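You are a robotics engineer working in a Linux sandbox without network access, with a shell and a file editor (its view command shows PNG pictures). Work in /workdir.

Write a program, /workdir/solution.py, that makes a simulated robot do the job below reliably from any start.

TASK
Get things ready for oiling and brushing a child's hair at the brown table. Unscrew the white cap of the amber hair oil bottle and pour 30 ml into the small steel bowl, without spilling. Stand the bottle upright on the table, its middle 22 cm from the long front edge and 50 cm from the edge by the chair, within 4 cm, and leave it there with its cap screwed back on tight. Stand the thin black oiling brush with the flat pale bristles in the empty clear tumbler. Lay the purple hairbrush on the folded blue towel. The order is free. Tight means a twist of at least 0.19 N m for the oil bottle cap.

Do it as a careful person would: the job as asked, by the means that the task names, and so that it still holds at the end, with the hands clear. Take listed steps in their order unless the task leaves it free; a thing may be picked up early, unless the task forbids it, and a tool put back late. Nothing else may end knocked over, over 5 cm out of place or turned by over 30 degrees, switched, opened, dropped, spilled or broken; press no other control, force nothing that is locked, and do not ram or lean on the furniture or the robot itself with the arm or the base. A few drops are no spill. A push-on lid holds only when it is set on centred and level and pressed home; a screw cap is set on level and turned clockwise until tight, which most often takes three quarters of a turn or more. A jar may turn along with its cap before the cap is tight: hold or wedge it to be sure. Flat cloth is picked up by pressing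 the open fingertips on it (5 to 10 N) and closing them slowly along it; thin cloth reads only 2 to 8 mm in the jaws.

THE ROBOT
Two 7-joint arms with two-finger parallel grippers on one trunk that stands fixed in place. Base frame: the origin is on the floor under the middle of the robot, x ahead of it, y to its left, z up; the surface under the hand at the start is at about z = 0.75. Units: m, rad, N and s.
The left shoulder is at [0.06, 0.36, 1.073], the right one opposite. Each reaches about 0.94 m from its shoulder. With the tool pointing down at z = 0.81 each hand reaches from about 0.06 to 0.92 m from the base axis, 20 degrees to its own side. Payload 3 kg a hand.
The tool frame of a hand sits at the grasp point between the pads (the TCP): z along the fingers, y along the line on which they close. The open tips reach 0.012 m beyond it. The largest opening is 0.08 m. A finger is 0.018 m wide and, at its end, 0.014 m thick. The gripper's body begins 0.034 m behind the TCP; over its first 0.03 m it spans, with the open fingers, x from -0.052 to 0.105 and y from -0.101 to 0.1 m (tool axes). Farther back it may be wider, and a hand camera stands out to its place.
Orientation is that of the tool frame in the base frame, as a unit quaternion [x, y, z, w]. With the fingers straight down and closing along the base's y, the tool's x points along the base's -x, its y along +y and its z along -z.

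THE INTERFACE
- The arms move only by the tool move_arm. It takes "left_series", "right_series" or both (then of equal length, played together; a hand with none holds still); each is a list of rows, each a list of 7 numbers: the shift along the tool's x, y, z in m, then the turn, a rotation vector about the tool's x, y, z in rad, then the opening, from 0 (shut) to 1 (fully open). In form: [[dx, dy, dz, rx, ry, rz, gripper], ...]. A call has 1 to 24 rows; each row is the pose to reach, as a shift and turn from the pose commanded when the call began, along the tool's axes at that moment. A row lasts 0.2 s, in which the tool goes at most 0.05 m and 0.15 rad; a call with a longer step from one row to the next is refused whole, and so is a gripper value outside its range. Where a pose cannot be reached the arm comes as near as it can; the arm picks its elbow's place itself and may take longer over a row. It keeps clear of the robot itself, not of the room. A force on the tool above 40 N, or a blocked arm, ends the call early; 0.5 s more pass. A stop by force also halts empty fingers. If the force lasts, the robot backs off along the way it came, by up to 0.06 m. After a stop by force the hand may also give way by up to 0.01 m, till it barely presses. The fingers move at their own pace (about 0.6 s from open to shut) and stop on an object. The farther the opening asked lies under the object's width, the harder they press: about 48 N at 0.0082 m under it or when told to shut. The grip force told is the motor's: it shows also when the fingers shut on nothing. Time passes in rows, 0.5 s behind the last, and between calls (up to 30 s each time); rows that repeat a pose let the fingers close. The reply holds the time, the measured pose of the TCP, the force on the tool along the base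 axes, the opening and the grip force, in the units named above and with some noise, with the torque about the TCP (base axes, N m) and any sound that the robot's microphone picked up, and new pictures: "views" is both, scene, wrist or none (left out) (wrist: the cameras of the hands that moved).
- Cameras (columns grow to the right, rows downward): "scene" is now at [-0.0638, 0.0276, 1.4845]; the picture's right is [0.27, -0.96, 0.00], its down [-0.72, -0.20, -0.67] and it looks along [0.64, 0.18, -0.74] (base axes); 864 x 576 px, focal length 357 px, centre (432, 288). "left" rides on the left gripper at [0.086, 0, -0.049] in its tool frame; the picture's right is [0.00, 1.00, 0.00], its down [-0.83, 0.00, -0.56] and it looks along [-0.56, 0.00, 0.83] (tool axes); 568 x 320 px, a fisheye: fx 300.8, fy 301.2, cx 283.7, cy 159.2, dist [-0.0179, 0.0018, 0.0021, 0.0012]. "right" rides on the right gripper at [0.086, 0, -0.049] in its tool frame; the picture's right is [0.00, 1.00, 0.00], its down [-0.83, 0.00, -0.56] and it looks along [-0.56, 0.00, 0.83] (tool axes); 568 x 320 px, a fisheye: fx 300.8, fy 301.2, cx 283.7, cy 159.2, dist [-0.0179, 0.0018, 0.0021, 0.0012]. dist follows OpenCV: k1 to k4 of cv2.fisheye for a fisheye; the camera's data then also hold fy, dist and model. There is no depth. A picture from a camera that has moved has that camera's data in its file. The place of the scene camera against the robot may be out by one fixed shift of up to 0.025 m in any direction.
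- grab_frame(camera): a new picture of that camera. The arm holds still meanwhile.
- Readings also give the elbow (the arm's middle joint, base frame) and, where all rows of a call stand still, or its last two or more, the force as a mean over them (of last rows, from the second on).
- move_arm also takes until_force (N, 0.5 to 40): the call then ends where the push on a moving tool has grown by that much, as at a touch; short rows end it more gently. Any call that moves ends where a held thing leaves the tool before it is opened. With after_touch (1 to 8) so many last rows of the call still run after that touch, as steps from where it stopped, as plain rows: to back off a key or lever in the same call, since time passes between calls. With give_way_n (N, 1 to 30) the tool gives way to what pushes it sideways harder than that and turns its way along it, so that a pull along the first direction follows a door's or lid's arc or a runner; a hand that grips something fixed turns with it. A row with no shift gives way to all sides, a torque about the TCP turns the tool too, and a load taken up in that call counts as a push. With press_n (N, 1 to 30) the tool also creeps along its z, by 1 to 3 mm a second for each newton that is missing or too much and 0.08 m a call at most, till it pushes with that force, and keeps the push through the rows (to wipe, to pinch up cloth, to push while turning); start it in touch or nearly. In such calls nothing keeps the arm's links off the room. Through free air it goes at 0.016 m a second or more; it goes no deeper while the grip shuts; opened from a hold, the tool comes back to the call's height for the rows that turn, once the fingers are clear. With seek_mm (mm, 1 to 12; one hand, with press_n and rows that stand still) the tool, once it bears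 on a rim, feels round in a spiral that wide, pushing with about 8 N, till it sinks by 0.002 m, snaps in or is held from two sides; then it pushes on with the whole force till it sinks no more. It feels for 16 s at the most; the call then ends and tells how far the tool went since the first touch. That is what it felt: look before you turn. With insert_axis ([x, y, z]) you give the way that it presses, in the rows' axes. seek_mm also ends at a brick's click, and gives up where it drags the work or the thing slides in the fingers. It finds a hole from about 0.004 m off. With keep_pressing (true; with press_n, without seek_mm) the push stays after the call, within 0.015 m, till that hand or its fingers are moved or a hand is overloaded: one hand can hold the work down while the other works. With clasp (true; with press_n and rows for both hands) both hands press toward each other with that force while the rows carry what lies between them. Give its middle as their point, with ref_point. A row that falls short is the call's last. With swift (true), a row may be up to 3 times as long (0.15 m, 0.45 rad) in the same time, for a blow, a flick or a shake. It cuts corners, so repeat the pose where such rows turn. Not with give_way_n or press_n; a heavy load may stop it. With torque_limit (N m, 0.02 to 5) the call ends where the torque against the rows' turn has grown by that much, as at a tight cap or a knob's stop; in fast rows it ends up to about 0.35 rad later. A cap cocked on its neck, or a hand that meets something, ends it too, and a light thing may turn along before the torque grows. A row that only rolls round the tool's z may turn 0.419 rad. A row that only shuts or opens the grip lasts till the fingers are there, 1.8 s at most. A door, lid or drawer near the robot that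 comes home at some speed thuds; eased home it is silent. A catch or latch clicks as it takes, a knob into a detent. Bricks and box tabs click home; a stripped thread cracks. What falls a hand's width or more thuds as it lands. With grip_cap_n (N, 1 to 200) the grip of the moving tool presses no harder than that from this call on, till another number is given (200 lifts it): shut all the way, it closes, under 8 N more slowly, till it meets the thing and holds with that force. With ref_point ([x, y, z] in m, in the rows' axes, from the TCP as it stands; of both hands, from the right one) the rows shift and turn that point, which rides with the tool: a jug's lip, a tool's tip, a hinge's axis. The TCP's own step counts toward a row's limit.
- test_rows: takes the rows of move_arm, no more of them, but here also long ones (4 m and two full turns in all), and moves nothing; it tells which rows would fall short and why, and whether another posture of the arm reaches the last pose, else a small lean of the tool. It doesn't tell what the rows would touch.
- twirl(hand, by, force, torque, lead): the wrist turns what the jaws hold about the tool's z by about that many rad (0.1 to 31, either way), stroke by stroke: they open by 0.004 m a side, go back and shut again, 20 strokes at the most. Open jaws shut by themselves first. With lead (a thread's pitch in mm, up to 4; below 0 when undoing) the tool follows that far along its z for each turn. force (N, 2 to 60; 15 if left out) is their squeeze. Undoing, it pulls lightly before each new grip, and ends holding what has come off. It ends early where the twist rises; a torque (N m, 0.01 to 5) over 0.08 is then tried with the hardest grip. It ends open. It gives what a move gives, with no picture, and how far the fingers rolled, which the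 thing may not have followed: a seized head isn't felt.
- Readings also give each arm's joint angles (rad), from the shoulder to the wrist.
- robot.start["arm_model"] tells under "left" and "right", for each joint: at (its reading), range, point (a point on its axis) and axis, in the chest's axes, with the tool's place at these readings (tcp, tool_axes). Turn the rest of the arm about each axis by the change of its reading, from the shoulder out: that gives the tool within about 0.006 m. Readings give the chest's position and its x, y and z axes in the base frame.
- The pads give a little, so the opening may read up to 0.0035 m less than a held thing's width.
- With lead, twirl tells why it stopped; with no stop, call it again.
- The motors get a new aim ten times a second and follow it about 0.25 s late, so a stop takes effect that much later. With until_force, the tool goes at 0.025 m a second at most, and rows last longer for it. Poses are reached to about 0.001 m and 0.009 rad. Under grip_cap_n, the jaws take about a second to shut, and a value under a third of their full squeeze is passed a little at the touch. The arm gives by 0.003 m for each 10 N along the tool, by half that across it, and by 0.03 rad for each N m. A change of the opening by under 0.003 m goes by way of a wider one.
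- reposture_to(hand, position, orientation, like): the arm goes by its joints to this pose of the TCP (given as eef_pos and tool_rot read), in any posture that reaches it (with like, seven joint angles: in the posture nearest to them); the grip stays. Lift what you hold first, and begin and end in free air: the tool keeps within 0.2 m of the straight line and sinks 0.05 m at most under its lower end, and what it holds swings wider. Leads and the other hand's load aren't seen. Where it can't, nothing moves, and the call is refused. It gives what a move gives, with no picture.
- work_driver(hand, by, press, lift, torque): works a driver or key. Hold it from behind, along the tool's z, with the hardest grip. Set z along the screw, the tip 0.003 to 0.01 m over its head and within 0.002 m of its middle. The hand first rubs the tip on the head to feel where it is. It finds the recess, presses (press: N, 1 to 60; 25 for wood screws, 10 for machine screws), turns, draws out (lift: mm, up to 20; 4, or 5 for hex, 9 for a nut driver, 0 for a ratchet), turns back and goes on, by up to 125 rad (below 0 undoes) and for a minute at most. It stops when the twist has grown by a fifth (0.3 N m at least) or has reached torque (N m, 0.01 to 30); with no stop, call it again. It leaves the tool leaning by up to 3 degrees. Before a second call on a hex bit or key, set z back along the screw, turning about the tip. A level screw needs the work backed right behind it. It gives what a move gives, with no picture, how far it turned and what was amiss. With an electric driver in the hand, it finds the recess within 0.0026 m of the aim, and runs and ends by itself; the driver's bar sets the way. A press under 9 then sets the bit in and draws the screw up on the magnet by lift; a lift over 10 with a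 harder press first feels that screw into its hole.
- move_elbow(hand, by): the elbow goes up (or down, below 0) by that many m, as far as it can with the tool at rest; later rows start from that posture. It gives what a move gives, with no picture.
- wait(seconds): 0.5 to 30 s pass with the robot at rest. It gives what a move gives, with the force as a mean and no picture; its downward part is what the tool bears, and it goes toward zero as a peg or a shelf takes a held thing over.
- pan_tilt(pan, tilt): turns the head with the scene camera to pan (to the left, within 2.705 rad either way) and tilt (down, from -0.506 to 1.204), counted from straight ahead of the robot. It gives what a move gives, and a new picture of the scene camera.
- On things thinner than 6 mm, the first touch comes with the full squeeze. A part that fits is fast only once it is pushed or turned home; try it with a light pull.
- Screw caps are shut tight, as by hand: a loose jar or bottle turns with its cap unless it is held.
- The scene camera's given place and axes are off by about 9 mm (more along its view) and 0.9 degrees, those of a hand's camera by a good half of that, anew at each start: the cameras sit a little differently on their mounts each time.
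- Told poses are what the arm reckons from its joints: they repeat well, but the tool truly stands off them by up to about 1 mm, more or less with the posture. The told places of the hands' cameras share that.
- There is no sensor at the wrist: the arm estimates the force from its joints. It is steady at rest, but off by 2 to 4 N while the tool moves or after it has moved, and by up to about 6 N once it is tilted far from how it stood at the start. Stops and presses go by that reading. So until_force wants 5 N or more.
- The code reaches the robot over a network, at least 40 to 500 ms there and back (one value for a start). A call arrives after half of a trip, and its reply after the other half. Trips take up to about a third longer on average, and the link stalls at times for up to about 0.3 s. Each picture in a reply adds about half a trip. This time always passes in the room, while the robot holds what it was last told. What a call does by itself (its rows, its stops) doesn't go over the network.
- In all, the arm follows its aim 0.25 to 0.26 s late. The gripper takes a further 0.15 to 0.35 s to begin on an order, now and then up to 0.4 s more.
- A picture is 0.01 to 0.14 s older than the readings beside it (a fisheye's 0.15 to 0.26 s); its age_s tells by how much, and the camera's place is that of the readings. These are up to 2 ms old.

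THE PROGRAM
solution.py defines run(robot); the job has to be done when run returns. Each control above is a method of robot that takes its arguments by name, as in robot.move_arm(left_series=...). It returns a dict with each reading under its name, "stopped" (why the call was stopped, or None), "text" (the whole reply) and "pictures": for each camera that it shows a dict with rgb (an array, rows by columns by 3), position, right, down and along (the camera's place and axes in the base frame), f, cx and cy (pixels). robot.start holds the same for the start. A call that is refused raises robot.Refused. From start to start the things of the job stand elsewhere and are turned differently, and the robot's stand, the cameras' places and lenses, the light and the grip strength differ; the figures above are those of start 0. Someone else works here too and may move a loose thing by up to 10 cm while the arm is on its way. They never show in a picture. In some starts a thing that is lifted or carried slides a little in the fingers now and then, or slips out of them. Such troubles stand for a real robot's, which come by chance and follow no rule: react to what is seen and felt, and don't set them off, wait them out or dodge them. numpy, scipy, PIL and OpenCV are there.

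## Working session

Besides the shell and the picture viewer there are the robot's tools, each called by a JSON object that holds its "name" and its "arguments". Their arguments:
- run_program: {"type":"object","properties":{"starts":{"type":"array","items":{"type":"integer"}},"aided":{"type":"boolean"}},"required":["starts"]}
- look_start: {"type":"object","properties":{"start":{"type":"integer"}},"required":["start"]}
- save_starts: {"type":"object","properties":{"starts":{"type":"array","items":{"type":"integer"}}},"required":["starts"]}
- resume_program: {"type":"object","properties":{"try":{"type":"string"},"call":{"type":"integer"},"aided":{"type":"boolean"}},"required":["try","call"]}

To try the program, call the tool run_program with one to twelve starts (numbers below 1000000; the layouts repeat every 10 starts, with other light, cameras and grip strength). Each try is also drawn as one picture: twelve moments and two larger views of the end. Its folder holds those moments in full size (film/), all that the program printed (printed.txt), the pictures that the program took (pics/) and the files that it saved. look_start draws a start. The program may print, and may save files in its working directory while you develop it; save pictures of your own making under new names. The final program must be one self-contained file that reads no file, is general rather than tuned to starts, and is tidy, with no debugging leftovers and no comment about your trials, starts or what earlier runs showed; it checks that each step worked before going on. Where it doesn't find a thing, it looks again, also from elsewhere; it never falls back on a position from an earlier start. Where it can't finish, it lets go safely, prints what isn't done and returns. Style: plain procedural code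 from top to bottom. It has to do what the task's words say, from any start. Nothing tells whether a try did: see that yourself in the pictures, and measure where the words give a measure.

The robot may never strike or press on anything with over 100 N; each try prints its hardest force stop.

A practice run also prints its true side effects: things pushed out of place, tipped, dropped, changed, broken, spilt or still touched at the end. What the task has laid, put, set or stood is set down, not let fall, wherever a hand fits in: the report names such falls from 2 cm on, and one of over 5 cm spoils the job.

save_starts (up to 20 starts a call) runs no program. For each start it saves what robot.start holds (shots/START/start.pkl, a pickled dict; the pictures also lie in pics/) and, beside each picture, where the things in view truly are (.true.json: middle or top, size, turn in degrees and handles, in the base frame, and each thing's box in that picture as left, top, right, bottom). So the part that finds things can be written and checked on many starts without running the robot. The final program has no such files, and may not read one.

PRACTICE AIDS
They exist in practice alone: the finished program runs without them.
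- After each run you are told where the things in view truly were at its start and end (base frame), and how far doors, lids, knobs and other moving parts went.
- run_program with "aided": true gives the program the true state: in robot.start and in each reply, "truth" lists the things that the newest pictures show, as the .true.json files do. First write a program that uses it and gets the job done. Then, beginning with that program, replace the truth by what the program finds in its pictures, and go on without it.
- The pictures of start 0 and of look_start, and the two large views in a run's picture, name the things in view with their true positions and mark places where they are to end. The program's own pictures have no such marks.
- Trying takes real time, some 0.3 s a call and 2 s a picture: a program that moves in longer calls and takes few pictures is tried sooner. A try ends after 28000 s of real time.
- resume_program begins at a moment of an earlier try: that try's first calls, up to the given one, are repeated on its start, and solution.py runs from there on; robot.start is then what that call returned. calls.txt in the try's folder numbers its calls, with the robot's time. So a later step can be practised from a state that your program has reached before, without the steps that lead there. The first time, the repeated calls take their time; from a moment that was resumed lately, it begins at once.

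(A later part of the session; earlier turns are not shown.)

{"name": "run_program", "arguments": {"starts": [50,51,52,53,54,55,56,57,58,59]}}

```text
start 50: the program ran to its end; ended at 572 s after 297 calls; force stops 0; side effects: none; picture: runs/034_start50/film.png
truly, at the start (base frame, m): hair oil bottle middle [0.518, 0.017, 0.811], turned -152.0 degrees; steel oil bowl middle [0.397, -0.187, 0.769], turned -57.0 degrees; table front strip top [0.478, 0.14, 0.75], turned -90.0 degrees; oiling brush middle [0.539, -0.136, 0.754], turned 122.0 degrees; tumbler middle [0.677, 0.048, 0.796], turned -132.0 degrees; hairbrush middle [0.431, 0.0, 0.77], turned -90.0 degrees; folded hand towel middle [0.453, 0.392, 0.777], turned 86.0 degrees; oil bottle cap middle [0.518, 0.017, 0.869], turned -152.0 degrees; charging plug middle [0.674, 0.245, 0.753], turned 141.0 degrees; hair piece middle [0.66, -0.325, 0.753], its own corners [[0.641, -0.185, 0.753], [0.621, -0.425, 0.753], [0.693, -0.465, 0.753], [0.679, -0.185, 0.753]], 100% lying open; hair band middle [0.725, -0.203, 0.752]; phone middle [0.746, 0.352, 0.754], turned 141.0 degrees; folded notice middle [0.674, 0.443, 0.765], its own corners [[0.59, 0.408, 0.75], [0.61, 0.392, 0.807], [0.711, 0.516, 0.807], [0.691, 0.532, 0.75]], 53% lying open; dressing comb middle [0.72, -0.078, 0.752], turned -20.0 degrees
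truly, at the end (base frame, m): hair oil bottle middle [0.566, 0.009, 0.811], turned -154.0 degrees; steel oil bowl middle [0.397, -0.187, 0.769], turned -57.0 degrees; table front strip top [0.478, 0.14, 0.75], turned -90.0 degrees; oiling brush middle [0.676, 0.071, 0.832], turned -86.0 degrees; tumbler middle [0.677, 0.048, 0.796], turned -132.0 degrees; hairbrush middle [0.454, 0.393, 0.825], turned -95.0 degrees; folded hand towel middle [0.453, 0.392, 0.777], turned 86.0 degrees; folded notice middle [0.674, 0.443, 0.765], its own corners [[0.59, 0.408, 0.75], [0.61, 0.392, 0.807], [0.711, 0.516, 0.807], [0.691, 0.532, 0.75]], 53% lying open; hair piece middle [0.66, -0.325, 0.753], its own corners [[0.641, -0.185, 0.753], [0.621, -0.425, 0.753], [0.693, -0.465, 0.753], [0.679, -0.185, 0.753]], 100% lying open; charging plug middle [0.674, 0.245, 0.753], turned 141.0 degrees
truly, parts that move: pin box lid turns from 0 (shut) to 115 (open) degrees: -0 at the start, -0 to -0 on the way, -0 at the end; section clip jaw turns from 0 (shut) to 26 (open) degrees: -0 at the start, -0 to -0 on the way, -0 at the end; orange hair clip jaw turns from 0 (shut) to 26 (open) degrees: -0 at the start, -0 to -0 on the way, -0 at the end; card wallet flap turns from 0 (shut) to 170 (open) degrees: -0 at the start, -0 to -0 on the way, -0 at the end; radio tuning knob turns from 0 (shut) to 270 (open) degrees: 0 at the start, 0 to 0 on the way, 0 at the end; right arm of the glasses turns from 0 (shut) to 78 (open) degrees: -0 at the start, -0 to -0 on the way, -0 at the end; radio volume knob turns from 0 (shut) to 270 (open) degrees: 0 at the start, 0 to 0 on the way, 0 at the end
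All done.

start 51: the program ran to its end; ended at 465 s after 293 calls; force stops 0; side effects: none; picture: runs/034_start51/film.png
truly, at the start (base frame, m): hair oil bottle middle [0.511, -0.009, 0.811], turned -91.0 degrees; steel oil bowl middle [0.499, -0.317, 0.769], turned 163.0 degrees; table front strip top [0.428, 0.14, 0.75], turned -90.0 degrees; oiling brush middle [0.377, -0.275, 0.754], turned 94.0 degrees; tumbler middle [0.707, 0.116, 0.799], turned 169.0 degrees; hairbrush middle [0.363, 0.013, 0.77], turned 91.0 degrees; folded hand towel middle [0.402, 0.295, 0.777], turned 103.0 degrees; oil bottle cap middle [0.511, -0.009, 0.869], turned -91.0 degrees; hair band middle [0.675, -0.203, 0.752]; pin box lid middle [0.778, -0.208, 0.774], turned to -0.0 degrees (shut 0.0, open 115.0); talc bottle cap middle [0.922, -0.203, 0.889], turned -36.0 degrees; hair piece middle [0.61, -0.325, 0.753], its own corners [[0.591, -0.185, 0.753], [0.571, -0.425, 0.753], [0.643, -0.465, 0.753], [0.629, -0.185, 0.753]], 100% lying open; pin box middle [0.778, -0.207, 0.76], turned -34.0 degrees; dressing comb middle [0.67, -0.078, 0.752], turned -20.0 degrees; section clip jaw middle [0.77, -0.34, 0.758], turned to -0.0 degrees (shut 0.0, open 26.0); section clip middle [0.77, -0.335, 0.751], turned -86.0 degrees
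truly, at the end (base frame, m): hair oil bottle middle [0.52, 0.013, 0.811], turned -88.0 degrees; steel oil bowl middle [0.499, -0.317, 0.769], turned 163.0 degrees; table front strip top [0.428, 0.14, 0.75], turned -90.0 degrees; oiling brush middle [0.701, 0.142, 0.833], turned -80.0 degrees; tumbler middle [0.706, 0.116, 0.799], turned 169.0 degrees; hairbrush middle [0.41, 0.281, 0.825], turned 104.0 degrees; folded hand towel middle [0.402, 0.295, 0.777], turned 103.0 degrees; folded notice middle [0.624, 0.443, 0.765], its own corners [[0.54, 0.408, 0.75], [0.56, 0.392, 0.807], [0.661, 0.516, 0.807], [0.641, 0.532, 0.75]], 53% lying open; hair piece middle [0.61, -0.325, 0.753], its own corners [[0.591, -0.185, 0.753], [0.571, -0.425, 0.753], [0.643, -0.465, 0.753], [0.629, -0.185, 0.753]], 100% lying open; charging plug middle [0.624, 0.245, 0.753], turned 141.0 degrees; phone middle [0.696, 0.352, 0.754], turned 141.0 degrees
truly, parts that move: pin box lid turns from 0 (shut) to 115 (open) degrees: -0 at the start, -0 to -0 on the way, -0 at the end; section clip jaw turns from 0 (shut) to 26 (open) degrees: -0 at the start, -0 to -0 on the way, -0 at the end; card wallet flap turns from 0 (shut) to 170 (open) degrees: -0 at the start, -0 to -0 on the way, -0 at the end; orange hair clip jaw turns from 0 (shut) to 26 (open) degrees: -0 at the start, -0 to -0 on the way, -0 at the end; trinket box lid turns from 0 (shut) to 105 (open) degrees: -0 at the start, -0 to -0 on the way, -0 at the end; radio tuning knob turns from 0 (shut) to 270 (open) degrees: 0 at the start, 0 to 0 on the way, 0 at the end; radio volume knob turns from 0 (shut) to 270 (open) degrees: 0 at the start, 0 to 0 on the way, 0 at the end
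All done.

start 52: the program ran to its end; ended at 632 s after 345 calls; force stops 0; side effects: none; picture: runs/034_start52/film.png
truly, at the start (base frame, m): hair oil bottle middle [0.479, 0.001, 0.811], turned 0.0 degrees; steel oil bowl middle [0.371, -0.232, 0.769], turned 168.0 degrees; table front strip top [0.428, 0.09, 0.75], turned -90.0 degrees; oiling brush middle [0.447, -0.378, 0.754], turned 172.0 degrees; tumbler middle [0.753, 0.027, 0.796], turned -13.0 degrees; hairbrush middle [0.381, -0.05, 0.77], turned -90.0 degrees; folded hand towel middle [0.393, 0.339, 0.777], turned 88.0 degrees; oil bottle cap middle [0.479, 0.001, 0.869], turned 0.0 degrees; charging plug middle [0.624, 0.195, 0.753], turned 141.0 degrees; folded notice middle [0.624, 0.393, 0.765], its own corners [[0.54, 0.358, 0.75], [0.56, 0.342, 0.807], [0.661, 0.466, 0.807], [0.641, 0.482, 0.75]], 53% lying open; phone middle [0.696, 0.302, 0.754], turned 141.0 degrees; hair band middle [0.675, -0.253, 0.752]; hair piece middle [0.61, -0.375, 0.753], its own corners [[0.591, -0.235, 0.753], [0.571, -0.475, 0.753], [0.643, -0.515, 0.753], [0.629, -0.235, 0.753]], 100% lying open; dressing comb middle [0.67, -0.128, 0.752], turned -20.0 degrees; pin box lid middle [0.778, -0.258, 0.774], turned to -0.0 degrees (shut 0.0, open 115.0); pin box middle [0.778, -0.257, 0.76], turned -34.0 degrees
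truly, at the end (base frame, m): hair oil bottle middle [0.521, -0.038, 0.811], turned -1.0 degrees; steel oil bowl middle [0.371, -0.232, 0.769], turned 168.0 degrees; table front strip top [0.428, 0.09, 0.75], turned -90.0 degrees; oiling brush middle [0.757, 0.05, 0.832], turned -97.0 degrees; tumbler middle [0.753, 0.027, 0.796], turned -13.0 degrees; hairbrush middle [0.399, 0.332, 0.825], turned -91.0 degrees; folded hand towel middle [0.393, 0.339, 0.777], turned 88.0 degrees; folded notice middle [0.624, 0.393, 0.765], its own corners [[0.54, 0.358, 0.75], [0.56, 0.342, 0.807], [0.661, 0.466, 0.807], [0.641, 0.482, 0.75]], 53% lying open; hair piece middle [0.61, -0.375, 0.753], its own corners [[0.591, -0.235, 0.753], [0.571, -0.475, 0.753], [0.643, -0.515, 0.753], [0.629, -0.235, 0.753]], 100% lying open; phone middle [0.696, 0.302, 0.754], turned 141.0 degrees; hair band middle [0.675, -0.253, 0.752]; charging plug middle [0.624, 0.195, 0.753], turned 141.0 degrees
truly, parts that move: pin box lid turns from 0 (shut) to 115 (open) degrees: -0 at the start, -0 to -0 on the way, -0 at the end; orange hair clip jaw turns from 0 (shut) to 26 (open) degrees: -0 at the start, -0 to -0 on the way, -0 at the end; section clip jaw turns from 0 (shut) to 26 (open) degrees: -0 at the start, -0 to -0 on the way, -0 at the end; card wallet flap turns from 0 (shut) to 170 (open) degrees: -0 at the start, -0 to -0 on the way, -0 at the end; trinket box lid turns from 0 (shut) to 105 (open) degrees: -0 at the start, -0 to -0 on the way, -0 at the end; radio tuning knob turns from 0 (shut) to 270 (open) degrees: 0 at the start, 0 to 0 on the way, 0 at the end; sticker booklet cover turns from 0 (shut) to 180 (open) degrees: -0 at the start, -0 to -0 on the way, -0 at the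 end; steel hair clip jaw turns from 0 (shut) to 26 (open) degrees: -0 at the start, -0 to -0 on the way, -0 at the end
All done.

start 53: the program ran to its end; ended at 1138 s after 756 calls; force stops 0; side effects: oil tipped; picture: runs/034_start53/film.png
truly, at the start (base frame, m): hair oil bottle middle [0.576, 0.044, 0.811], turned 103.0 degrees; steel oil bowl middle [0.549, -0.13, 0.769], turned 165.0 degrees; table front strip top [0.478, 0.09, 0.75], turned -90.0 degrees; oiling brush middle [0.409, -0.309, 0.754], turned 35.0 degrees; tumbler middle [0.78, 0.08, 0.798], turned -133.0 degrees; hairbrush middle [0.431, -0.05, 0.77], turned -90.0 degrees; folded hand towel middle [0.476, 0.184, 0.777], turned -2.0 degrees; oil bottle cap middle [0.576, 0.044, 0.869], turned 103.0 degrees; hair piece middle [0.66, -0.375, 0.753], its own corners [[0.641, -0.235, 0.753], [0.621, -0.475, 0.753], [0.693, -0.515, 0.753], [0.679, -0.235, 0.753]], 100% lying open; hair band middle [0.725, -0.253, 0.752]; dressing comb middle [0.72, -0.128, 0.752], turned -20.0 degrees; charging plug middle [0.674, 0.195, 0.753], turned 141.0 degrees; pin box lid middle [0.828, -0.258, 0.774], turned to -0.0 degrees (shut 0.0, open 115.0); pin box middle [0.828, -0.257, 0.76], turned -34.0 degrees; orange hair clip jaw middle [0.789, -0.087, 0.758], turned to -0.0 degrees (shut 0.0, open 26.0); phone middle [0.746, 0.302, 0.754], turned 141.0 degrees
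truly, at the end (base frame, m): hair oil bottle middle [0.669, -0.037, 0.772], turned 91.0 degrees; steel oil bowl middle [0.549, -0.13, 0.769], turned 165.0 degrees; table front strip top [0.478, 0.09, 0.75], turned -90.0 degrees; oiling brush middle [0.779, 0.105, 0.833], turned -88.0 degrees; tumbler middle [0.78, 0.08, 0.798], turned -133.0 degrees; hairbrush middle [0.475, 0.181, 0.825], turned -2.0 degrees; folded hand towel middle [0.476, 0.184, 0.777], turned -2.0 degrees; folded notice middle [0.674, 0.393, 0.765], its own corners [[0.59, 0.358, 0.75], [0.61, 0.342, 0.807], [0.711, 0.466, 0.807], [0.691, 0.482, 0.75]], 53% lying open; hair piece middle [0.66, -0.375, 0.753], its own corners [[0.641, -0.235, 0.753], [0.621, -0.475, 0.753], [0.693, -0.515, 0.753], [0.679, -0.235, 0.753]], 100% lying open
truly, parts that move: pin box lid turns from 0 (shut) to 115 (open) degrees: -0 at the start, -0 to -0 on the way, -0 at the end; orange hair clip jaw turns from 0 (shut) to 26 (open) degrees: -0 at the start, -0 to -0 on the way, -0 at the end; section clip jaw turns from 0 (shut) to 26 (open) degrees: -0 at the start, -0 to -0 on the way, -0 at the end; card wallet flap turns from 0 (shut) to 170 (open) degrees: -0 at the start, -0 to -0 on the way, -0 at the end; radio tuning knob turns from 0 (shut) to 270 (open) degrees: 0 at the start, 0 to 0 on the way, 0 at the end; trinket box lid turns from 0 (shut) to 105 (open) degrees: -0 at the start, -0 to -0 on the way, -0 at the end; sticker booklet cover turns from 0 (shut) to 180 (open) degrees: -0 at the start, -0 to -0 on the way, -0 at the end; radio volume knob turns from 0 (shut) to 270 (open) degrees: 0 at the start, 0 to 0 on the way, 0 at the end
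Not done: the bottle is not on its place

start 54: the program ran to its end; ended at 659 s after 335 calls; force stops 0; side effects: none; picture: runs/034_start54/film.png
truly, at the start (base frame, m): hair oil bottle middle [0.507, 0.04, 0.811], turned 70.0 degrees; steel oil bowl middle [0.506, -0.086, 0.769], turned -77.0 degrees; table front strip top [0.428, 0.19, 0.75], turned -90.0 degrees; oiling brush middle [0.407, -0.222, 0.754], turned 80.0 degrees; tumbler middle [0.803, 0.098, 0.796], turned -66.0 degrees; hairbrush middle [0.39, 0.043, 0.77], turned 92.0 degrees; folded hand towel middle [0.44, 0.33, 0.777], turned -90.0 degrees; oil bottle cap middle [0.507, 0.04, 0.869], turned 70.0 degrees; charging plug middle [0.624, 0.295, 0.753], turned 141.0 degrees; hair band middle [0.675, -0.153, 0.752]; phone middle [0.696, 0.402, 0.754], turned 141.0 degrees; hair piece middle [0.61, -0.275, 0.753], its own corners [[0.591, -0.135, 0.753], [0.571, -0.375, 0.753], [0.643, -0.415, 0.753], [0.629, -0.135, 0.753]], 100% lying open; pin box lid middle [0.778, -0.158, 0.774], turned to -0.0 degrees (shut 0.0, open 115.0); folded notice middle [0.624, 0.493, 0.765], its own corners [[0.54, 0.458, 0.75], [0.56, 0.442, 0.807], [0.661, 0.566, 0.807], [0.641, 0.582, 0.75]], 53% lying open; talc bottle cap middle [0.922, -0.153, 0.889], turned -36.0 degrees; dressing comb middle [0.67, -0.028, 0.752], turned -20.0 degrees
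truly, at the end (base frame, m): hair oil bottle middle [0.522, 0.063, 0.811], turned 71.0 degrees; steel oil bowl middle [0.508, -0.087, 0.769], turned -78.0 degrees; table front strip top [0.428, 0.19, 0.75], turned -90.0 degrees; oiling brush middle [0.806, 0.075, 0.832], turned 97.0 degrees; tumbler middle [0.803, 0.098, 0.796], turned -66.0 degrees; hairbrush middle [0.441, 0.321, 0.825], turned 91.0 degrees; folded hand towel middle [0.44, 0.33, 0.777], turned -90.0 degrees; folded notice middle [0.624, 0.493, 0.765], its own corners [[0.54, 0.458, 0.75], [0.56, 0.442, 0.807], [0.661, 0.566, 0.807], [0.641, 0.582, 0.75]], 53% lying open; hair piece middle [0.61, -0.275, 0.753], its own corners [[0.591, -0.135, 0.753], [0.571, -0.375, 0.753], [0.643, -0.415, 0.753], [0.629, -0.135, 0.753]], 100% lying open; charging plug middle [0.624, 0.295, 0.753], turned 141.0 degrees; phone middle [0.696, 0.402, 0.754], turned 141.0 degrees; oil bottle cap middle [0.522, 0.063, 0.869], turned -17.0 degrees
truly, parts that move: pin box lid turns from 0 (shut) to 115 (open) degrees: -0 at the start, -0 to -0 on the way, -0 at the end; section clip jaw turns from 0 (shut) to 26 (open) degrees: -0 at the start, -0 to -0 on the way, -0 at the end; card wallet flap turns from 0 (shut) to 170 (open) degrees: -0 at the start, -0 to -0 on the way, -0 at the end; orange hair clip jaw turns from 0 (shut) to 26 (open) degrees: -0 at the start, -0 to -0 on the way, -0 at the end; right arm of the glasses turns from 0 (shut) to 78 (open) degrees: -0 at the start, -0 to -0 on the way, -0 at the end; left arm of the glasses turns from 0 (shut) to 78 (open) degrees: -0 at the start, -0 to -0 on the way, -0 at the end; trinket box lid turns from 0 (shut) to 105 (open) degrees: -0 at the start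, -0 to -0 on the way, -0 at the end
All done.

start 55: the program ran to its end; ended at 695 s after 396 calls; force stops 0; side effects: none; picture: runs/034_start55/film.png
truly, at the start (base frame, m): hair oil bottle middle [0.481, -0.009, 0.811], turned 81.0 degrees; steel oil bowl middle [0.486, -0.139, 0.769], turned -21.0 degrees; table front strip top [0.428, 0.09, 0.75], turned -90.0 degrees; oiling brush middle [0.416, -0.433, 0.754], turned -105.0 degrees; tumbler middle [0.727, 0.072, 0.798], turned -62.0 degrees; hairbrush middle [0.381, -0.05, 0.77], turned -90.0 degrees; folded hand towel middle [0.406, 0.226, 0.777], turned 92.0 degrees; oil bottle cap middle [0.481, -0.009, 0.869], turned 81.0 degrees; charging plug middle [0.624, 0.195, 0.753], turned 141.0 degrees; hair band middle [0.675, -0.253, 0.752]; hair piece middle [0.61, -0.375, 0.753], its own corners [[0.591, -0.235, 0.753], [0.571, -0.475, 0.753], [0.643, -0.515, 0.753], [0.629, -0.235, 0.753]], 100% lying open; phone middle [0.696, 0.302, 0.754], turned 141.0 degrees; pin box lid middle [0.778, -0.258, 0.774], turned to -0.0 degrees (shut 0.0, open 115.0); dressing comb middle [0.67, -0.128, 0.752], turned -20.0 degrees; folded notice middle [0.624, 0.393, 0.765], its own corners [[0.54, 0.358, 0.75], [0.56, 0.342, 0.807], [0.661, 0.466, 0.807], [0.641, 0.482, 0.75]], 53% lying open; pin box middle [0.778, -0.257, 0.76], turned -34.0 degrees
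truly, at the end (base frame, m): hair oil bottle middle [0.518, -0.039, 0.811], turned 80.0 degrees; steel oil bowl middle [0.486, -0.139, 0.769], turned -21.0 degrees; table front strip top [0.428, 0.09, 0.75], turned -90.0 degrees; oiling brush middle [0.723, 0.097, 0.833], turned -83.0 degrees; tumbler middle [0.727, 0.072, 0.798], turned -62.0 degrees; hairbrush middle [0.413, 0.218, 0.825], turned -84.0 degrees; folded hand towel middle [0.406, 0.226, 0.777], turned 92.0 degrees; folded notice middle [0.624, 0.393, 0.765], its own corners [[0.54, 0.358, 0.75], [0.56, 0.342, 0.807], [0.661, 0.466, 0.807], [0.641, 0.482, 0.75]], 53% lying open; hair piece middle [0.61, -0.375, 0.753], its own corners [[0.591, -0.235, 0.753], [0.571, -0.475, 0.753], [0.643, -0.515, 0.753], [0.629, -0.235, 0.753]], 100% lying open; phone middle [0.696, 0.302, 0.754], turned 141.0 degrees; hair band middle [0.675, -0.253, 0.752]; oil bottle cap middle [0.518, -0.039, 0.869], turned -6.0 degrees; charging plug middle [0.624, 0.195, 0.753], turned 141.0 degrees
truly, parts that move: pin box lid turns from 0 (shut) to 115 (open) degrees: -0 at the start, -0 to -0 on the way, -0 at the end; orange hair clip jaw turns from 0 (shut) to 26 (open) degrees: -0 at the start, -0 to -0 on the way, -0 at the end; section clip jaw turns from 0 (shut) to 26 (open) degrees: -0 at the start, -0 to -0 on the way, -0 at the end; card wallet flap turns from 0 (shut) to 170 (open) degrees: -0 at the start, -0 to -0 on the way, -0 at the end; trinket box lid turns from 0 (shut) to 105 (open) degrees: -0 at the start, -0 to -0 on the way, -0 at the end; radio tuning knob turns from 0 (shut) to 270 (open) degrees: 0 at the start, 0 to 0 on the way, 0 at the end; sticker booklet cover turns from 0 (shut) to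 180 (open) degrees: -0 at the start, -0 to -0 on the way, -0 at the end; radio volume knob turns from 0 (shut) to 270 (open) degrees: 0 at the start, 0 to 0 on the way, 0 at the end
All done.

start 56: the program ran to its end; ended at 516 s after 349 calls; force stops 0; side effects: none; picture: runs/034_start56/film.png
truly, at the start (base frame, m): hair oil bottle middle [0.492, 0.088, 0.811], turned 151.0 degrees; steel oil bowl middle [0.507, -0.214, 0.769], turned -78.0 degrees; table front strip top [0.478, 0.14, 0.75], turned -90.0 degrees; oiling brush middle [0.511, -0.378, 0.754], turned -9.0 degrees; tumbler middle [0.808, 0.182, 0.796], turned -58.0 degrees; hairbrush middle [0.385, -0.143, 0.77], turned -87.0 degrees; folded hand towel middle [0.458, 0.314, 0.777], turned -108.0 degrees; oil bottle cap middle [0.492, 0.088, 0.869], turned 151.0 degrees; hair piece middle [0.66, -0.325, 0.753], its own corners [[0.641, -0.185, 0.753], [0.621, -0.425, 0.753], [0.693, -0.465, 0.753], [0.679, -0.185, 0.753]], 100% lying open; charging plug middle [0.674, 0.245, 0.753], turned 141.0 degrees; hair band middle [0.725, -0.203, 0.752]; pin box lid middle [0.828, -0.208, 0.774], turned to -0.0 degrees (shut 0.0, open 115.0); folded notice middle [0.674, 0.443, 0.765], its own corners [[0.59, 0.408, 0.75], [0.61, 0.392, 0.807], [0.711, 0.516, 0.807], [0.691, 0.532, 0.75]], 53% lying open; phone middle [0.746, 0.352, 0.754], turned 141.0 degrees; section clip jaw middle [0.82, -0.34, 0.758], turned to -0.0 degrees (shut 0.0, open 26.0); pin box middle [0.828, -0.207, 0.76], turned -34.0 degrees
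truly, at the end (base frame, m): hair oil bottle middle [0.568, 0.01, 0.811], turned 150.0 degrees; steel oil bowl middle [0.507, -0.214, 0.769], turned -78.0 degrees; table front strip top [0.478, 0.14, 0.75], turned -90.0 degrees; oiling brush middle [0.814, 0.16, 0.832], turned 102.0 degrees; tumbler middle [0.808, 0.182, 0.796], turned -58.0 degrees; hairbrush middle [0.459, 0.321, 0.825], turned -107.0 degrees; folded hand towel middle [0.458, 0.314, 0.777], turned -108.0 degrees; folded notice middle [0.674, 0.443, 0.765], its own corners [[0.59, 0.408, 0.75], [0.61, 0.392, 0.807], [0.711, 0.516, 0.807], [0.691, 0.532, 0.75]], 53% lying open; hair piece middle [0.66, -0.325, 0.753], its own corners [[0.641, -0.185, 0.753], [0.621, -0.425, 0.753], [0.693, -0.465, 0.753], [0.679, -0.185, 0.753]], 100% lying open; charging plug middle [0.674, 0.245, 0.753], turned 141.0 degrees
truly, parts that move: pin box lid turns from 0 (shut) to 115 (open) degrees: -0 at the start, -0 to -0 on the way, -0 at the end; section clip jaw turns from 0 (shut) to 26 (open) degrees: -0 at the start, -0 to -0 on the way, -0 at the end; orange hair clip jaw turns from 0 (shut) to 26 (open) degrees: -0 at the start, -0 to -0 on the way, -0 at the end; card wallet flap turns from 0 (shut) to 170 (open) degrees: -0 at the start, -0 to -0 on the way, -0 at the end; right arm of the glasses turns from 0 (shut) to 78 (open) degrees: -0 at the start, -0 to -0 on the way, -0 at the end; trinket box lid turns from 0 (shut) to 105 (open) degrees: -0 at the start, -0 to -0 on the way, -0 at the end; sticker booklet cover turns from 0 (shut) to 180 (open) degrees: -0 at the start, -0 to -0 on the way, -0 at the end; radio tuning knob turns from 0 (shut) to 270 (open) degrees: 0 at the start, 0 to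 0 on the way, 0 at the end
All done.

start 57: the program ran to its end; ended at 536 s after 356 calls; force stops 0; side effects: none; picture: runs/034_start57/film.png
truly, at the start (base frame, m): hair oil bottle middle [0.511, -0.007, 0.811], turned -112.0 degrees; steel oil bowl middle [0.36, -0.246, 0.769], turned -2.0 degrees; table front strip top [0.428, 0.09, 0.75], turned -90.0 degrees; oiling brush middle [0.45, -0.352, 0.754], turned 90.0 degrees; tumbler middle [0.67, 0.103, 0.796], turned -100.0 degrees; hairbrush middle [0.381, -0.05, 0.77], turned -90.0 degrees; folded hand towel middle [0.391, 0.3, 0.777], turned 3.0 degrees; oil bottle cap middle [0.511, -0.007, 0.869], turned -112.0 degrees; charging plug middle [0.624, 0.195, 0.753], turned 141.0 degrees; folded notice middle [0.624, 0.393, 0.765], its own corners [[0.54, 0.358, 0.75], [0.56, 0.342, 0.807], [0.661, 0.466, 0.807], [0.641, 0.482, 0.75]], 53% lying open; phone middle [0.696, 0.302, 0.754], turned 141.0 degrees; hair band middle [0.675, -0.253, 0.752]; hair piece middle [0.61, -0.375, 0.753], its own corners [[0.591, -0.235, 0.753], [0.571, -0.475, 0.753], [0.643, -0.515, 0.753], [0.629, -0.235, 0.753]], 100% lying open; dressing comb middle [0.67, -0.128, 0.752], turned -20.0 degrees; pin box lid middle [0.778, -0.258, 0.774], turned to -0.0 degrees (shut 0.0, open 115.0); pin box middle [0.778, -0.257, 0.76], turned -34.0 degrees
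truly, at the end (base frame, m): hair oil bottle middle [0.521, -0.039, 0.811], turned -110.0 degrees; steel oil bowl middle [0.36, -0.246, 0.769], turned -2.0 degrees; table front strip top [0.428, 0.09, 0.75], turned -90.0 degrees; oiling brush middle [0.666, 0.125, 0.832], turned -78.0 degrees; tumbler middle [0.67, 0.103, 0.796], turned -100.0 degrees; hairbrush middle [0.397, 0.294, 0.825], turned 5.0 degrees; folded hand towel middle [0.391, 0.3, 0.777], turned 3.0 degrees; folded notice middle [0.624, 0.393, 0.765], its own corners [[0.54, 0.358, 0.75], [0.56, 0.342, 0.807], [0.661, 0.466, 0.807], [0.641, 0.482, 0.75]], 53% lying open; hair piece middle [0.61, -0.375, 0.753], its own corners [[0.591, -0.235, 0.753], [0.571, -0.475, 0.753], [0.643, -0.515, 0.753], [0.629, -0.235, 0.753]], 100% lying open; phone middle [0.696, 0.302, 0.754], turned 141.0 degrees; hair band middle [0.675, -0.253, 0.752]; charging plug middle [0.624, 0.195, 0.753], turned 141.0 degrees; oil bottle cap middle [0.521, -0.039, 0.869], turned 160.0 degrees
truly, parts that move: pin box lid turns from 0 (shut) to 115 (open) degrees: -0 at the start, -0 to -0 on the way, -0 at the end; orange hair clip jaw turns from 0 (shut) to 26 (open) degrees: -0 at the start, -0 to -0 on the way, -0 at the end; section clip jaw turns from 0 (shut) to 26 (open) degrees: -0 at the start, -0 to -0 on the way, -0 at the end; card wallet flap turns from 0 (shut) to 170 (open) degrees: -0 at the start, -0 to -0 on the way, -0 at the end; trinket box lid turns from 0 (shut) to 105 (open) degrees: -0 at the start, -0 to -0 on the way, -0 at the end; radio tuning knob turns from 0 (shut) to 270 (open) degrees: 0 at the start, 0 to 0 on the way, 0 at the end; sticker booklet cover turns from 0 (shut) to 180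 (open) degrees: -0 at the start, -0 to -0 on the way, -0 at the end; radio volume knob turns from 0 (shut) to 270 (open) degrees: 0 at the start, 0 to 0 on the way, 0 at the end
All done.

start 58: the program ran to its end; ended at 490 s after 277 calls; force stops 0; side effects: none; picture: runs/034_start58/film.png
truly, at the start (base frame, m): hair oil bottle middle [0.537, -0.007, 0.811], turned -4.0 degrees; steel oil bowl middle [0.331, -0.27, 0.769], turned 73.0 degrees; table front strip top [0.428, 0.14, 0.75], turned -90.0 degrees; oiling brush middle [0.498, -0.328, 0.754], turned 67.0 degrees; tumbler middle [0.716, 0.161, 0.796], turned 5.0 degrees; hairbrush middle [0.384, -0.011, 0.77], turned -77.0 degrees; folded hand towel middle [0.402, 0.279, 0.777], turned 66.0 degrees; oil bottle cap middle [0.537, -0.007, 0.869], turned -4.0 degrees; hair piece middle [0.61, -0.325, 0.753], its own corners [[0.591, -0.185, 0.753], [0.571, -0.425, 0.753], [0.643, -0.465, 0.753], [0.629, -0.185, 0.753]], 100% lying open; hair band middle [0.675, -0.203, 0.752]; dressing comb middle [0.67, -0.078, 0.752], turned -20.0 degrees; charging plug middle [0.624, 0.245, 0.753], turned 141.0 degrees; pin box lid middle [0.778, -0.208, 0.774], turned to -0.0 degrees (shut 0.0, open 115.0); pin box middle [0.778, -0.207, 0.76], turned -34.0 degrees
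truly, at the end (base frame, m): hair oil bottle middle [0.522, 0.01, 0.811], turned -4.0 degrees; steel oil bowl middle [0.331, -0.27, 0.769], turned 73.0 degrees; table front strip top [0.428, 0.14, 0.75], turned -90.0 degrees; oiling brush middle [0.712, 0.183, 0.832], turned -80.0 degrees; tumbler middle [0.716, 0.161, 0.796], turned 5.0 degrees; hairbrush middle [0.409, 0.282, 0.825], turned -114.0 degrees; folded hand towel middle [0.402, 0.279, 0.777], turned 66.0 degrees; folded notice middle [0.624, 0.443, 0.765], its own corners [[0.54, 0.408, 0.75], [0.56, 0.392, 0.807], [0.661, 0.516, 0.807], [0.641, 0.532, 0.75]], 53% lying open; hair piece middle [0.61, -0.325, 0.753], its own corners [[0.591, -0.185, 0.753], [0.571, -0.425, 0.753], [0.643, -0.465, 0.753], [0.629, -0.185, 0.753]], 100% lying open; charging plug middle [0.624, 0.245, 0.753], turned 141.0 degrees; phone middle [0.696, 0.352, 0.754], turned 141.0 degrees
truly, parts that move: pin box lid turns from 0 (shut) to 115 (open) degrees: -0 at the start, -0 to -0 on the way, -0 at the end; section clip jaw turns from 0 (shut) to 26 (open) degrees: -0 at the start, -0 to -0 on the way, -0 at the end; card wallet flap turns from 0 (shut) to 170 (open) degrees: -0 at the start, -0 to -0 on the way, -0 at the end; orange hair clip jaw turns from 0 (shut) to 26 (open) degrees: -0 at the start, -0 to -0 on the way, -0 at the end; trinket box lid turns from 0 (shut) to 105 (open) degrees: -0 at the start, -0 to -0 on the way, -0 at the end; radio tuning knob turns from 0 (shut) to 270 (open) degrees: 0 at the start, 0 to 0 on the way, 0 at the end; radio volume knob turns from 0 (shut) to 270 (open) degrees: 0 at the start, 0 to 0 on the way, 0 at the end; sticker booklet cover turns from 0 (shut) to 180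 (open) degrees: -0 at the start, -0 to -0 on the way, -0 at the end
All done.

start 59: the program ran to its end; ended at 474 s after 297 calls; force stops 0; side effects: none; picture: runs/034_start59/film.png
truly, at the start (base frame, m): hair oil bottle middle [0.581, 0.13, 0.811], turned -36.0 degrees; steel oil bowl middle [0.53, -0.07, 0.769], turned -90.0 degrees; table front strip top [0.478, 0.19, 0.75], turned -90.0 degrees; oiling brush middle [0.41, -0.18, 0.754], turned -177.0 degrees; tumbler middle [0.699, 0.231, 0.796], turned 17.0 degrees; hairbrush middle [0.392, 0.032, 0.77], turned 81.0 degrees; folded hand towel middle [0.49, 0.33, 0.777], turned -90.0 degrees; oil bottle cap middle [0.581, 0.13, 0.869], turned -36.0 degrees; hair band middle [0.725, -0.152, 0.752]; hair piece middle [0.66, -0.275, 0.753], its own corners [[0.641, -0.135, 0.753], [0.621, -0.375, 0.753], [0.693, -0.415, 0.753], [0.679, -0.135, 0.753]], 100% lying open; pin box lid middle [0.828, -0.157, 0.774], turned to -0.0 degrees (shut 0.0, open 115.0); dressing comb middle [0.72, -0.028, 0.752], turned -19.0 degrees; pin box middle [0.828, -0.157, 0.76], turned -33.0 degrees; talc bottle cap middle [0.972, -0.153, 0.889], turned -35.0 degrees; section clip jaw middle [0.82, -0.29, 0.758], turned to -0.0 degrees (shut 0.0, open 26.0); section clip middle [0.82, -0.285, 0.751], turned -86.0 degrees
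truly, at the end (base frame, m): hair oil bottle middle [0.57, 0.063, 0.811], turned -33.0 degrees; steel oil bowl middle [0.53, -0.07, 0.769], turned -90.0 degrees; table front strip top [0.478, 0.19, 0.75], turned -90.0 degrees; oiling brush middle [0.708, 0.21, 0.832], turned 113.0 degrees; tumbler middle [0.699, 0.231, 0.796], turned 17.0 degrees; hairbrush middle [0.49, 0.32, 0.825], turned 92.0 degrees; folded hand towel middle [0.49, 0.33, 0.777], turned -90.0 degrees; folded notice middle [0.673, 0.494, 0.765], its own corners [[0.59, 0.458, 0.75], [0.61, 0.442, 0.807], [0.711, 0.566, 0.807], [0.691, 0.583, 0.75]], 53% lying open; hair piece middle [0.66, -0.275, 0.753], its own corners [[0.641, -0.135, 0.753], [0.621, -0.375, 0.753], [0.693, -0.415, 0.753], [0.679, -0.135, 0.753]], 100% lying open; charging plug middle [0.674, 0.295, 0.753], turned 141.0 degrees; oil bottle cap middle [0.57, 0.063, 0.869], turned -121.0 degrees
truly, parts that move: pin box lid turns from 0 (shut) to 115 (open) degrees: -0 at the start, -0 to -0 on the way, -0 at the end; section clip jaw turns from 0 (shut) to 26 (open) degrees: -0 at the start, -0 to -0 on the way, -0 at the end; orange hair clip jaw turns from 0 (shut) to 26 (open) degrees: -0 at the start, -0 to -0 on the way, -0 at the end; card wallet flap turns from 0 (shut) to 170 (open) degrees: -0 at the start, -0 to -0 on the way, -0 at the end; radio tuning knob turns from 0 (shut) to 270 (open) degrees: 0 at the start, 0 to 0 on the way, 0 at the end; radio volume knob turns from 0 (shut) to 270 (open) degrees: 0 at the start, 0 to 0 on the way, 0 at the end; right arm of the glasses turns from 0 (shut) to 78 (open) degrees: -0 at the start, -0 to -0 on the way, -0 at the end
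All done.
```

```bash
cd /workdir && cat dl.sh; grep -v 'read_oil' runs/034_start53/dev.txt | cut -c1-190 | awk '$1>330' | head -120
```

```text
#!/bin/sh
# short dev log of a run: dl.sh RUN [from-time]
awk -v t0=${2:-0} '$1>=t0' runs/$1*/dev.txt | sed -e 's/<genexpr><//; s/<[a-z_]*//; s/  */ /g; s/\[ /[/g; s/stopped in row //; s/the force on the tool changed by as much/touch/' | awk '{k=$2 $3; if(k==p && $3=="fit_round") next; p=k; print}' | cut -c1-${W:-150}
 350.5 #71 choose way_to<come_over_cap the cap (130, 90) of 21 
 355.9 #72 fit_loose_cap locate_cap<inspect_cap 1.00 [ 0.48 -0.01  0.  ] None  
 363.9 #74 fit_loose_cap locate_cap<inspect_cap 0.92 [ 0.48  -0.011  0.   ] None  
 363.9 #74 fit_round fetch_cap<close_bottle [ 0.4805 -0.0111  0.7593] tilt [0. 0.] q 0.93 
 370.2 #74 lower grip_top<fetch_cap False z 0.7624 aim 0.7633 
 372.0 #74 set_grip take<grip_top left 0.00 -> 0.0239 45.1N 
 379.5 #75 fit_round cap_slide<screw_cap_on [0.5104 0.0403 1.0866] tilt [0. 0.] q 0.51 
 379.5 #75 fit_round cap_slide<screw_cap_on [0.5104 0.0403 1.0866] tilt [0. 0.] q 0.51 
 379.5 #75 cap_slide screw_cap_on<close_bottle -0.0009 
 393.5 #77 fit_round <genexpr><fit_bottle [ 0.4906 -0.0216  1.0335] tilt [-0.  -0.2] q 0.71 
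 393.5 #77 fit_round <genexpr><fit_bottle [ 0.4906 -0.0216  1.0335] tilt [-0.  -0.2] q 0.71 
 400.1 STOP lower<screw_cap_on stopped in row 18 (left hand): the force on the tool changed by as muc [] [0.4907, -0.0216, 1.0388] [0.4897, -0.0156, 0.946]
 400.1 #77 lower screw_cap_on<close_bottle True z 1.0388 aim 1.0325 
 426.9 STOP screw_cap_on<close_bottle the twist at the wrist rose to the torque asked for ['rolled: 4.468'] [0.491, -0.0207, 1.0365] [0.4896, -0.0157, 0.9458]
 438.2 #79 fit_round <genexpr><fit_bottle [ 0.4909 -0.0218  1.0319] tilt [-0.   0.1] q 0.60 
 438.2 #79 fit_round <genexpr><fit_bottle [ 0.491  -0.0218  1.0319] tilt [-0.   0.2] q 0.61 
 438.2 #79 fit_round <genexpr><fit_bottle [ 0.491  -0.0218  1.0318] tilt [0.  0.2] q 0.61 
 438.2 #79 fit_round <genexpr><fit_bottle [ 0.4909 -0.0218  1.0319] tilt [-0.   0.1] q 0.61 
 438.2 #79 fit_round <genexpr><fit_bottle [ 0.491  -0.0217  1.0316] tilt [-0.   0.2] q 0.63 
 444.1 #79 lower grip_top<take_bottle_back False z 1.0362 aim 1.0356 
 445.7 #79 set_grip take<grip_top left 0.00 -> 0.0242 45.3N 
 456.3 #79 choose way_to<bottle_spot the bottle (100, 90) of 26 
 457.8 PRINT Trouble: the bottle has slipped out of the left hand
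 457.8 TROUBLE the bottle has slipped out of the left hand
 458.6 STOP set_grip<withdraw stopped in row 1 (left hand): the held thing left the tool; the comman [] [0.57, -0.0374, 1.0382] [0.4499, -0.4201, 1.1003]
 491.6 #89 match <genexpr><find table [ 0.568 -0.038  0.   ] 0.77  
 491.6 #89 match <genexpr><find bottle [0.683 0.005 0.   ] 0.39  
 491.6 #89 match <genexpr><find fallen bottle [ 0.67  -0.038  0.   ] 0.88  cpu 2.2
 491.6 #89 choose choose_grasp<pick_up the fallen bottle ('right', -0.029, 0) of 7 
 502.0 #90 match <genexpr><look_again fallen bottle [  0.648   -0.039  178.6667] 0.62  
 509.5 #90 choose choose_grasp<pick_up the fallen bottle ('right', -0.029, 0) of 7 
 515.4 #91 match <genexpr><look_again fallen bottle [ 0.675  -0.038   1.3333] 0.89  
 520.6 #91 choose choose_grasp<pick_up the fallen bottle ('right', -0.029, -10) of 7 
 527.3 #92 match <genexpr><look_again fallen bottle [  0.647   -0.038  178.6667] 0.63  
 534.5 #92 choose choose_grasp<pick_up the fallen bottle ('right', -0.029, 0) of 7 
 539.0 #93 match <genexpr><look_again fallen bottle [ 0.674  -0.039   1.3333] 0.89  
 543.8 PRINT Trouble: the fallen bottle does not stay in its place
 543.8 TROUBLE the fallen bottle does not stay in its place
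 575.6 #103 match <genexpr><find table [ 0.568 -0.038  0.   ] 0.77  
 575.6 #103 match <genexpr><find bottle [ 0.68  -0.005  0.   ] 0.49  
 575.6 #103 match <genexpr><find fallen bottle [ 0.669  -0.036  -1.3333] 0.90  cpu 2.2
 575.6 #103 choose choose_grasp<pick_up the fallen bottle ('right', -0.029, 0) of 7 
 586.0 #104 match <genexpr><look_again fallen bottle [  0.648   -0.039  178.6667] 0.63  
 593.6 #104 choose choose_grasp<pick_up the fallen bottle ('right', -0.029, 0) of 7 
 599.6 #105 match <genexpr><look_again fallen bottle [ 0.674  -0.038   1.3333] 0.88  
 604.5 #105 choose choose_grasp<pick_up the fallen bottle ('right', -0.029, -10) of 7 
 611.3 #106 match <genexpr><look_again fallen bottle [  0.647   -0.038  178.6667] 0.63  
 618.6 #106 choose choose_grasp<pick_up the fallen bottle ('right', -0.029, 0) of 7 
 624.8 #107 match <genexpr><look_again fallen bottle [ 0.674  -0.038   1.3333] 0.90  
 629.8 PRINT Trouble: the fallen bottle does not stay in its place
 629.8 TROUBLE the fallen bottle does not stay in its place
 661.5 #117 match <genexpr><find table [ 0.57  -0.038  0.   ] 0.78  
 661.5 #117 match <genexpr><find bottle [ 0.693 -0.003  0.   ] 0.52  
 661.5 #117 match <genexpr><find fallen bottle [ 0.669 -0.038  0.   ] 0.91  cpu 2.1
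 661.5 #117 choose choose_grasp<pick_up the fallen bottle ('right', -0.029, 0) of 7 
 671.9 #118 match <genexpr><look_again fallen bottle [  0.648   -0.039  178.6667] 0.63  
 677.5 #118 choose choose_grasp<pick_up the fallen bottle ('right', -0.029, 0) of 7 
 681.9 #119 match <genexpr><look_again fallen bottle [ 0.674  -0.038   1.3333] 0.89  
 688.3 #119 choose choose_grasp<pick_up the fallen bottle ('right', -0.029, -10) of 7 
 695.0 #120 match <genexpr><look_again fallen bottle [  0.647   -0.038  178.6667] 0.63  
 702.3 #120 choose choose_grasp<pick_up the fallen bottle ('right', -0.029, 0) of 7 
 706.9 #121 match <genexpr><look_again fallen bottle [ 0.674  -0.038   1.3333] 0.89  
 713.2 PRINT Trouble: the fallen bottle does not stay in its place
 713.2 TROUBLE the fallen bottle does not stay in its place
 747.0 #131 match <genexpr><find table [ 0.568 -0.038  0.   ] 0.77  
 747.0 #131 match <genexpr><find bottle [0.683 0.006 0.   ] 0.39  
 747.0 #131 match <genexpr><find fallen bottle [ 0.67  -0.038  0.   ] 0.88  cpu 2.1
 747.0 #131 choose choose_grasp<pick_up the fallen bottle ('right', -0.029, 0) of 7 
 757.3 #132 match <genexpr><look_again fallen bottle [  0.648   -0.039  178.6667] 0.62  
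 762.9 #132 choose choose_grasp<pick_up the fallen bottle ('right', -0.029, 0) of 7 
 767.5 #133 match <genexpr><look_again fallen bottle [ 0.673  -0.039   1.3333] 0.89  
 772.3 #133 choose choose_grasp<pick_up the fallen bottle ('right', -0.029, -10) of 7 
 779.1 #134 match <genexpr><look_again fallen bottle [  0.648   -0.038  178.6667] 0.62  
 786.3 #134 choose choose_grasp<pick_up the fallen bottle ('right', -0.029, 0) of 7 
 792.2 #135 match <genexpr><look_again fallen bottle [ 0.674  -0.038   1.3333] 0.90  
 797.0 PRINT Trouble: the fallen bottle does not stay in its place
 797.0 TROUBLE the fallen bottle does not stay in its place
 829.9 #145 match <genexpr><find table [ 0.568 -0.038  0.   ] 0.76  
 829.9 #145 match <genexpr><find bottle [ 0.679 -0.005  0.   ] 0.49  
 829.9 #145 match <genexpr><find fallen bottle [ 0.669  -0.036  -1.3333] 0.91  cpu 2.1
 829.9 #145 choose choose_grasp<pick_up the fallen bottle ('right', -0.029, 0) of 7 
 840.1 #146 match <genexpr><look_again fallen bottle [  0.648   -0.039  178.6667] 0.63  
 847.5 #146 choose choose_grasp<pick_up the fallen bottle ('right', -0.029, 0) of 7 
 851.9 #147 match <genexpr><look_again fallen bottle [ 0.674  -0.038   1.3333] 0.89  
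 856.9 #147 choose choose_grasp<pick_up the fallen bottle ('right', -0.029, -10) of 7 
 863.6 #148 match <genexpr><look_again fallen bottle [  0.648   -0.038  178.6667] 0.63  
 871.0 #148 choose choose_grasp<pick_up the fallen bottle ('right', -0.029, 0) of 7 
 875.6 #149 match <genexpr><look_again fallen bottle [ 0.673  -0.038   1.3333] 0.90  
 880.5 PRINT Trouble: the fallen bottle does not stay in its place
 880.5 TROUBLE the fallen bottle does not stay in its place
 912.1 #159 match <genexpr><find table [ 0.57  -0.038  0.   ] 0.79  
 912.1 #159 match <genexpr><find bottle [ 0.693 -0.004  0.   ] 0.52  
 912.1 #159 match <genexpr><find fallen bottle [ 0.669 -0.038  0.   ] 0.91  cpu 2.1
 912.1 #159 choose choose_grasp<pick_up the fallen bottle ('right', -0.029, 0) of 7 
 922.1 #160 match <genexpr><look_again fallen bottle [  0.648   -0.039  178.6667] 0.63  
 927.8 #160 choose choose_grasp<pick_up the fallen bottle ('right', -0.029, 0) of 7 
 933.7 #161 match <genexpr><look_again fallen bottle [ 0.674  -0.038   1.3333] 0.89  
 940.0 #161 choose choose_grasp<pick_up the fallen bottle ('right', -0.029, -10) of 7 
 946.9 #162 match <genexpr><look_again fallen bottle [  0.648   -0.038  178.6667] 0.63  
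 954.1 #162 choose choose_grasp<pick_up the fallen bottle ('right', -0.029, 0) of 7 
 958.5 #163 match <genexpr><look_again fallen bottle [ 0.674  -0.038   1.3333] 0.89  
 965.0 PRINT Trouble: the fallen bottle does not stay in its place
 965.0 TROUBLE the fallen bottle does not stay in its place
 996.8 #173 match <genexpr><find table [ 0.568 -0.038  0.   ] 0.77  
 996.8 #173 match <genexpr><find bottle [0.683 0.005 0.   ] 0.40  
 996.8 #173 match <genexpr><find fallen bottle [ 0.67  -0.037  0.   ] 0.88  cpu 2.1
 996.8 #173 choose choose_grasp<pick_up the fallen bottle ('right', -0.029, -10) of 7 
1006.8 #174 match <genexpr><look_again fallen bottle [  0.647   -0.037  181.3333] 0.61  
1014.0 #174 choose choose_grasp<pick_up the fallen bottle ('right', -0.029, 0) of 7 
1018.4 #175 match <genexpr><look_again fallen bottle [ 0.674  -0.038   1.3333] 0.88  
1024.8 #175 choose choose_grasp<pick_up the fallen bottle ('right', -0.029, -10) of 7 
1031.5 #176 match <genexpr><look_again fallen bottle [  0.648   -0.038  178.6667] 0.62  
1038.7 #176 choose choose_grasp<pick_up the fallen bottle ('right', -0.029, 0) of 7 
1043.1 #177 match <genexpr><look_again fallen bottle [ 0.674  -0.038   1.3333] 0.89  
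1048.1 PRINT Trouble: the fallen bottle does not stay in its place
1048.1 TROUBLE the fallen bottle does not stay in its place
1079.4 #187 match <genexpr><find table [ 0.568 -0.038  0.   ] 0.76  
1079.4 #187 match <genexpr><find bottle [ 0.679 -0.005  0.   ] 0.50  
1079.4 #187 match <genexpr><find fallen bottle [ 0.669  -0.036  -1.3333] 0.90  cpu 2.1
1079.4 #187 choose choose_grasp<pick_up the fallen bottle ('right', -0.029, 0) of 7 
```

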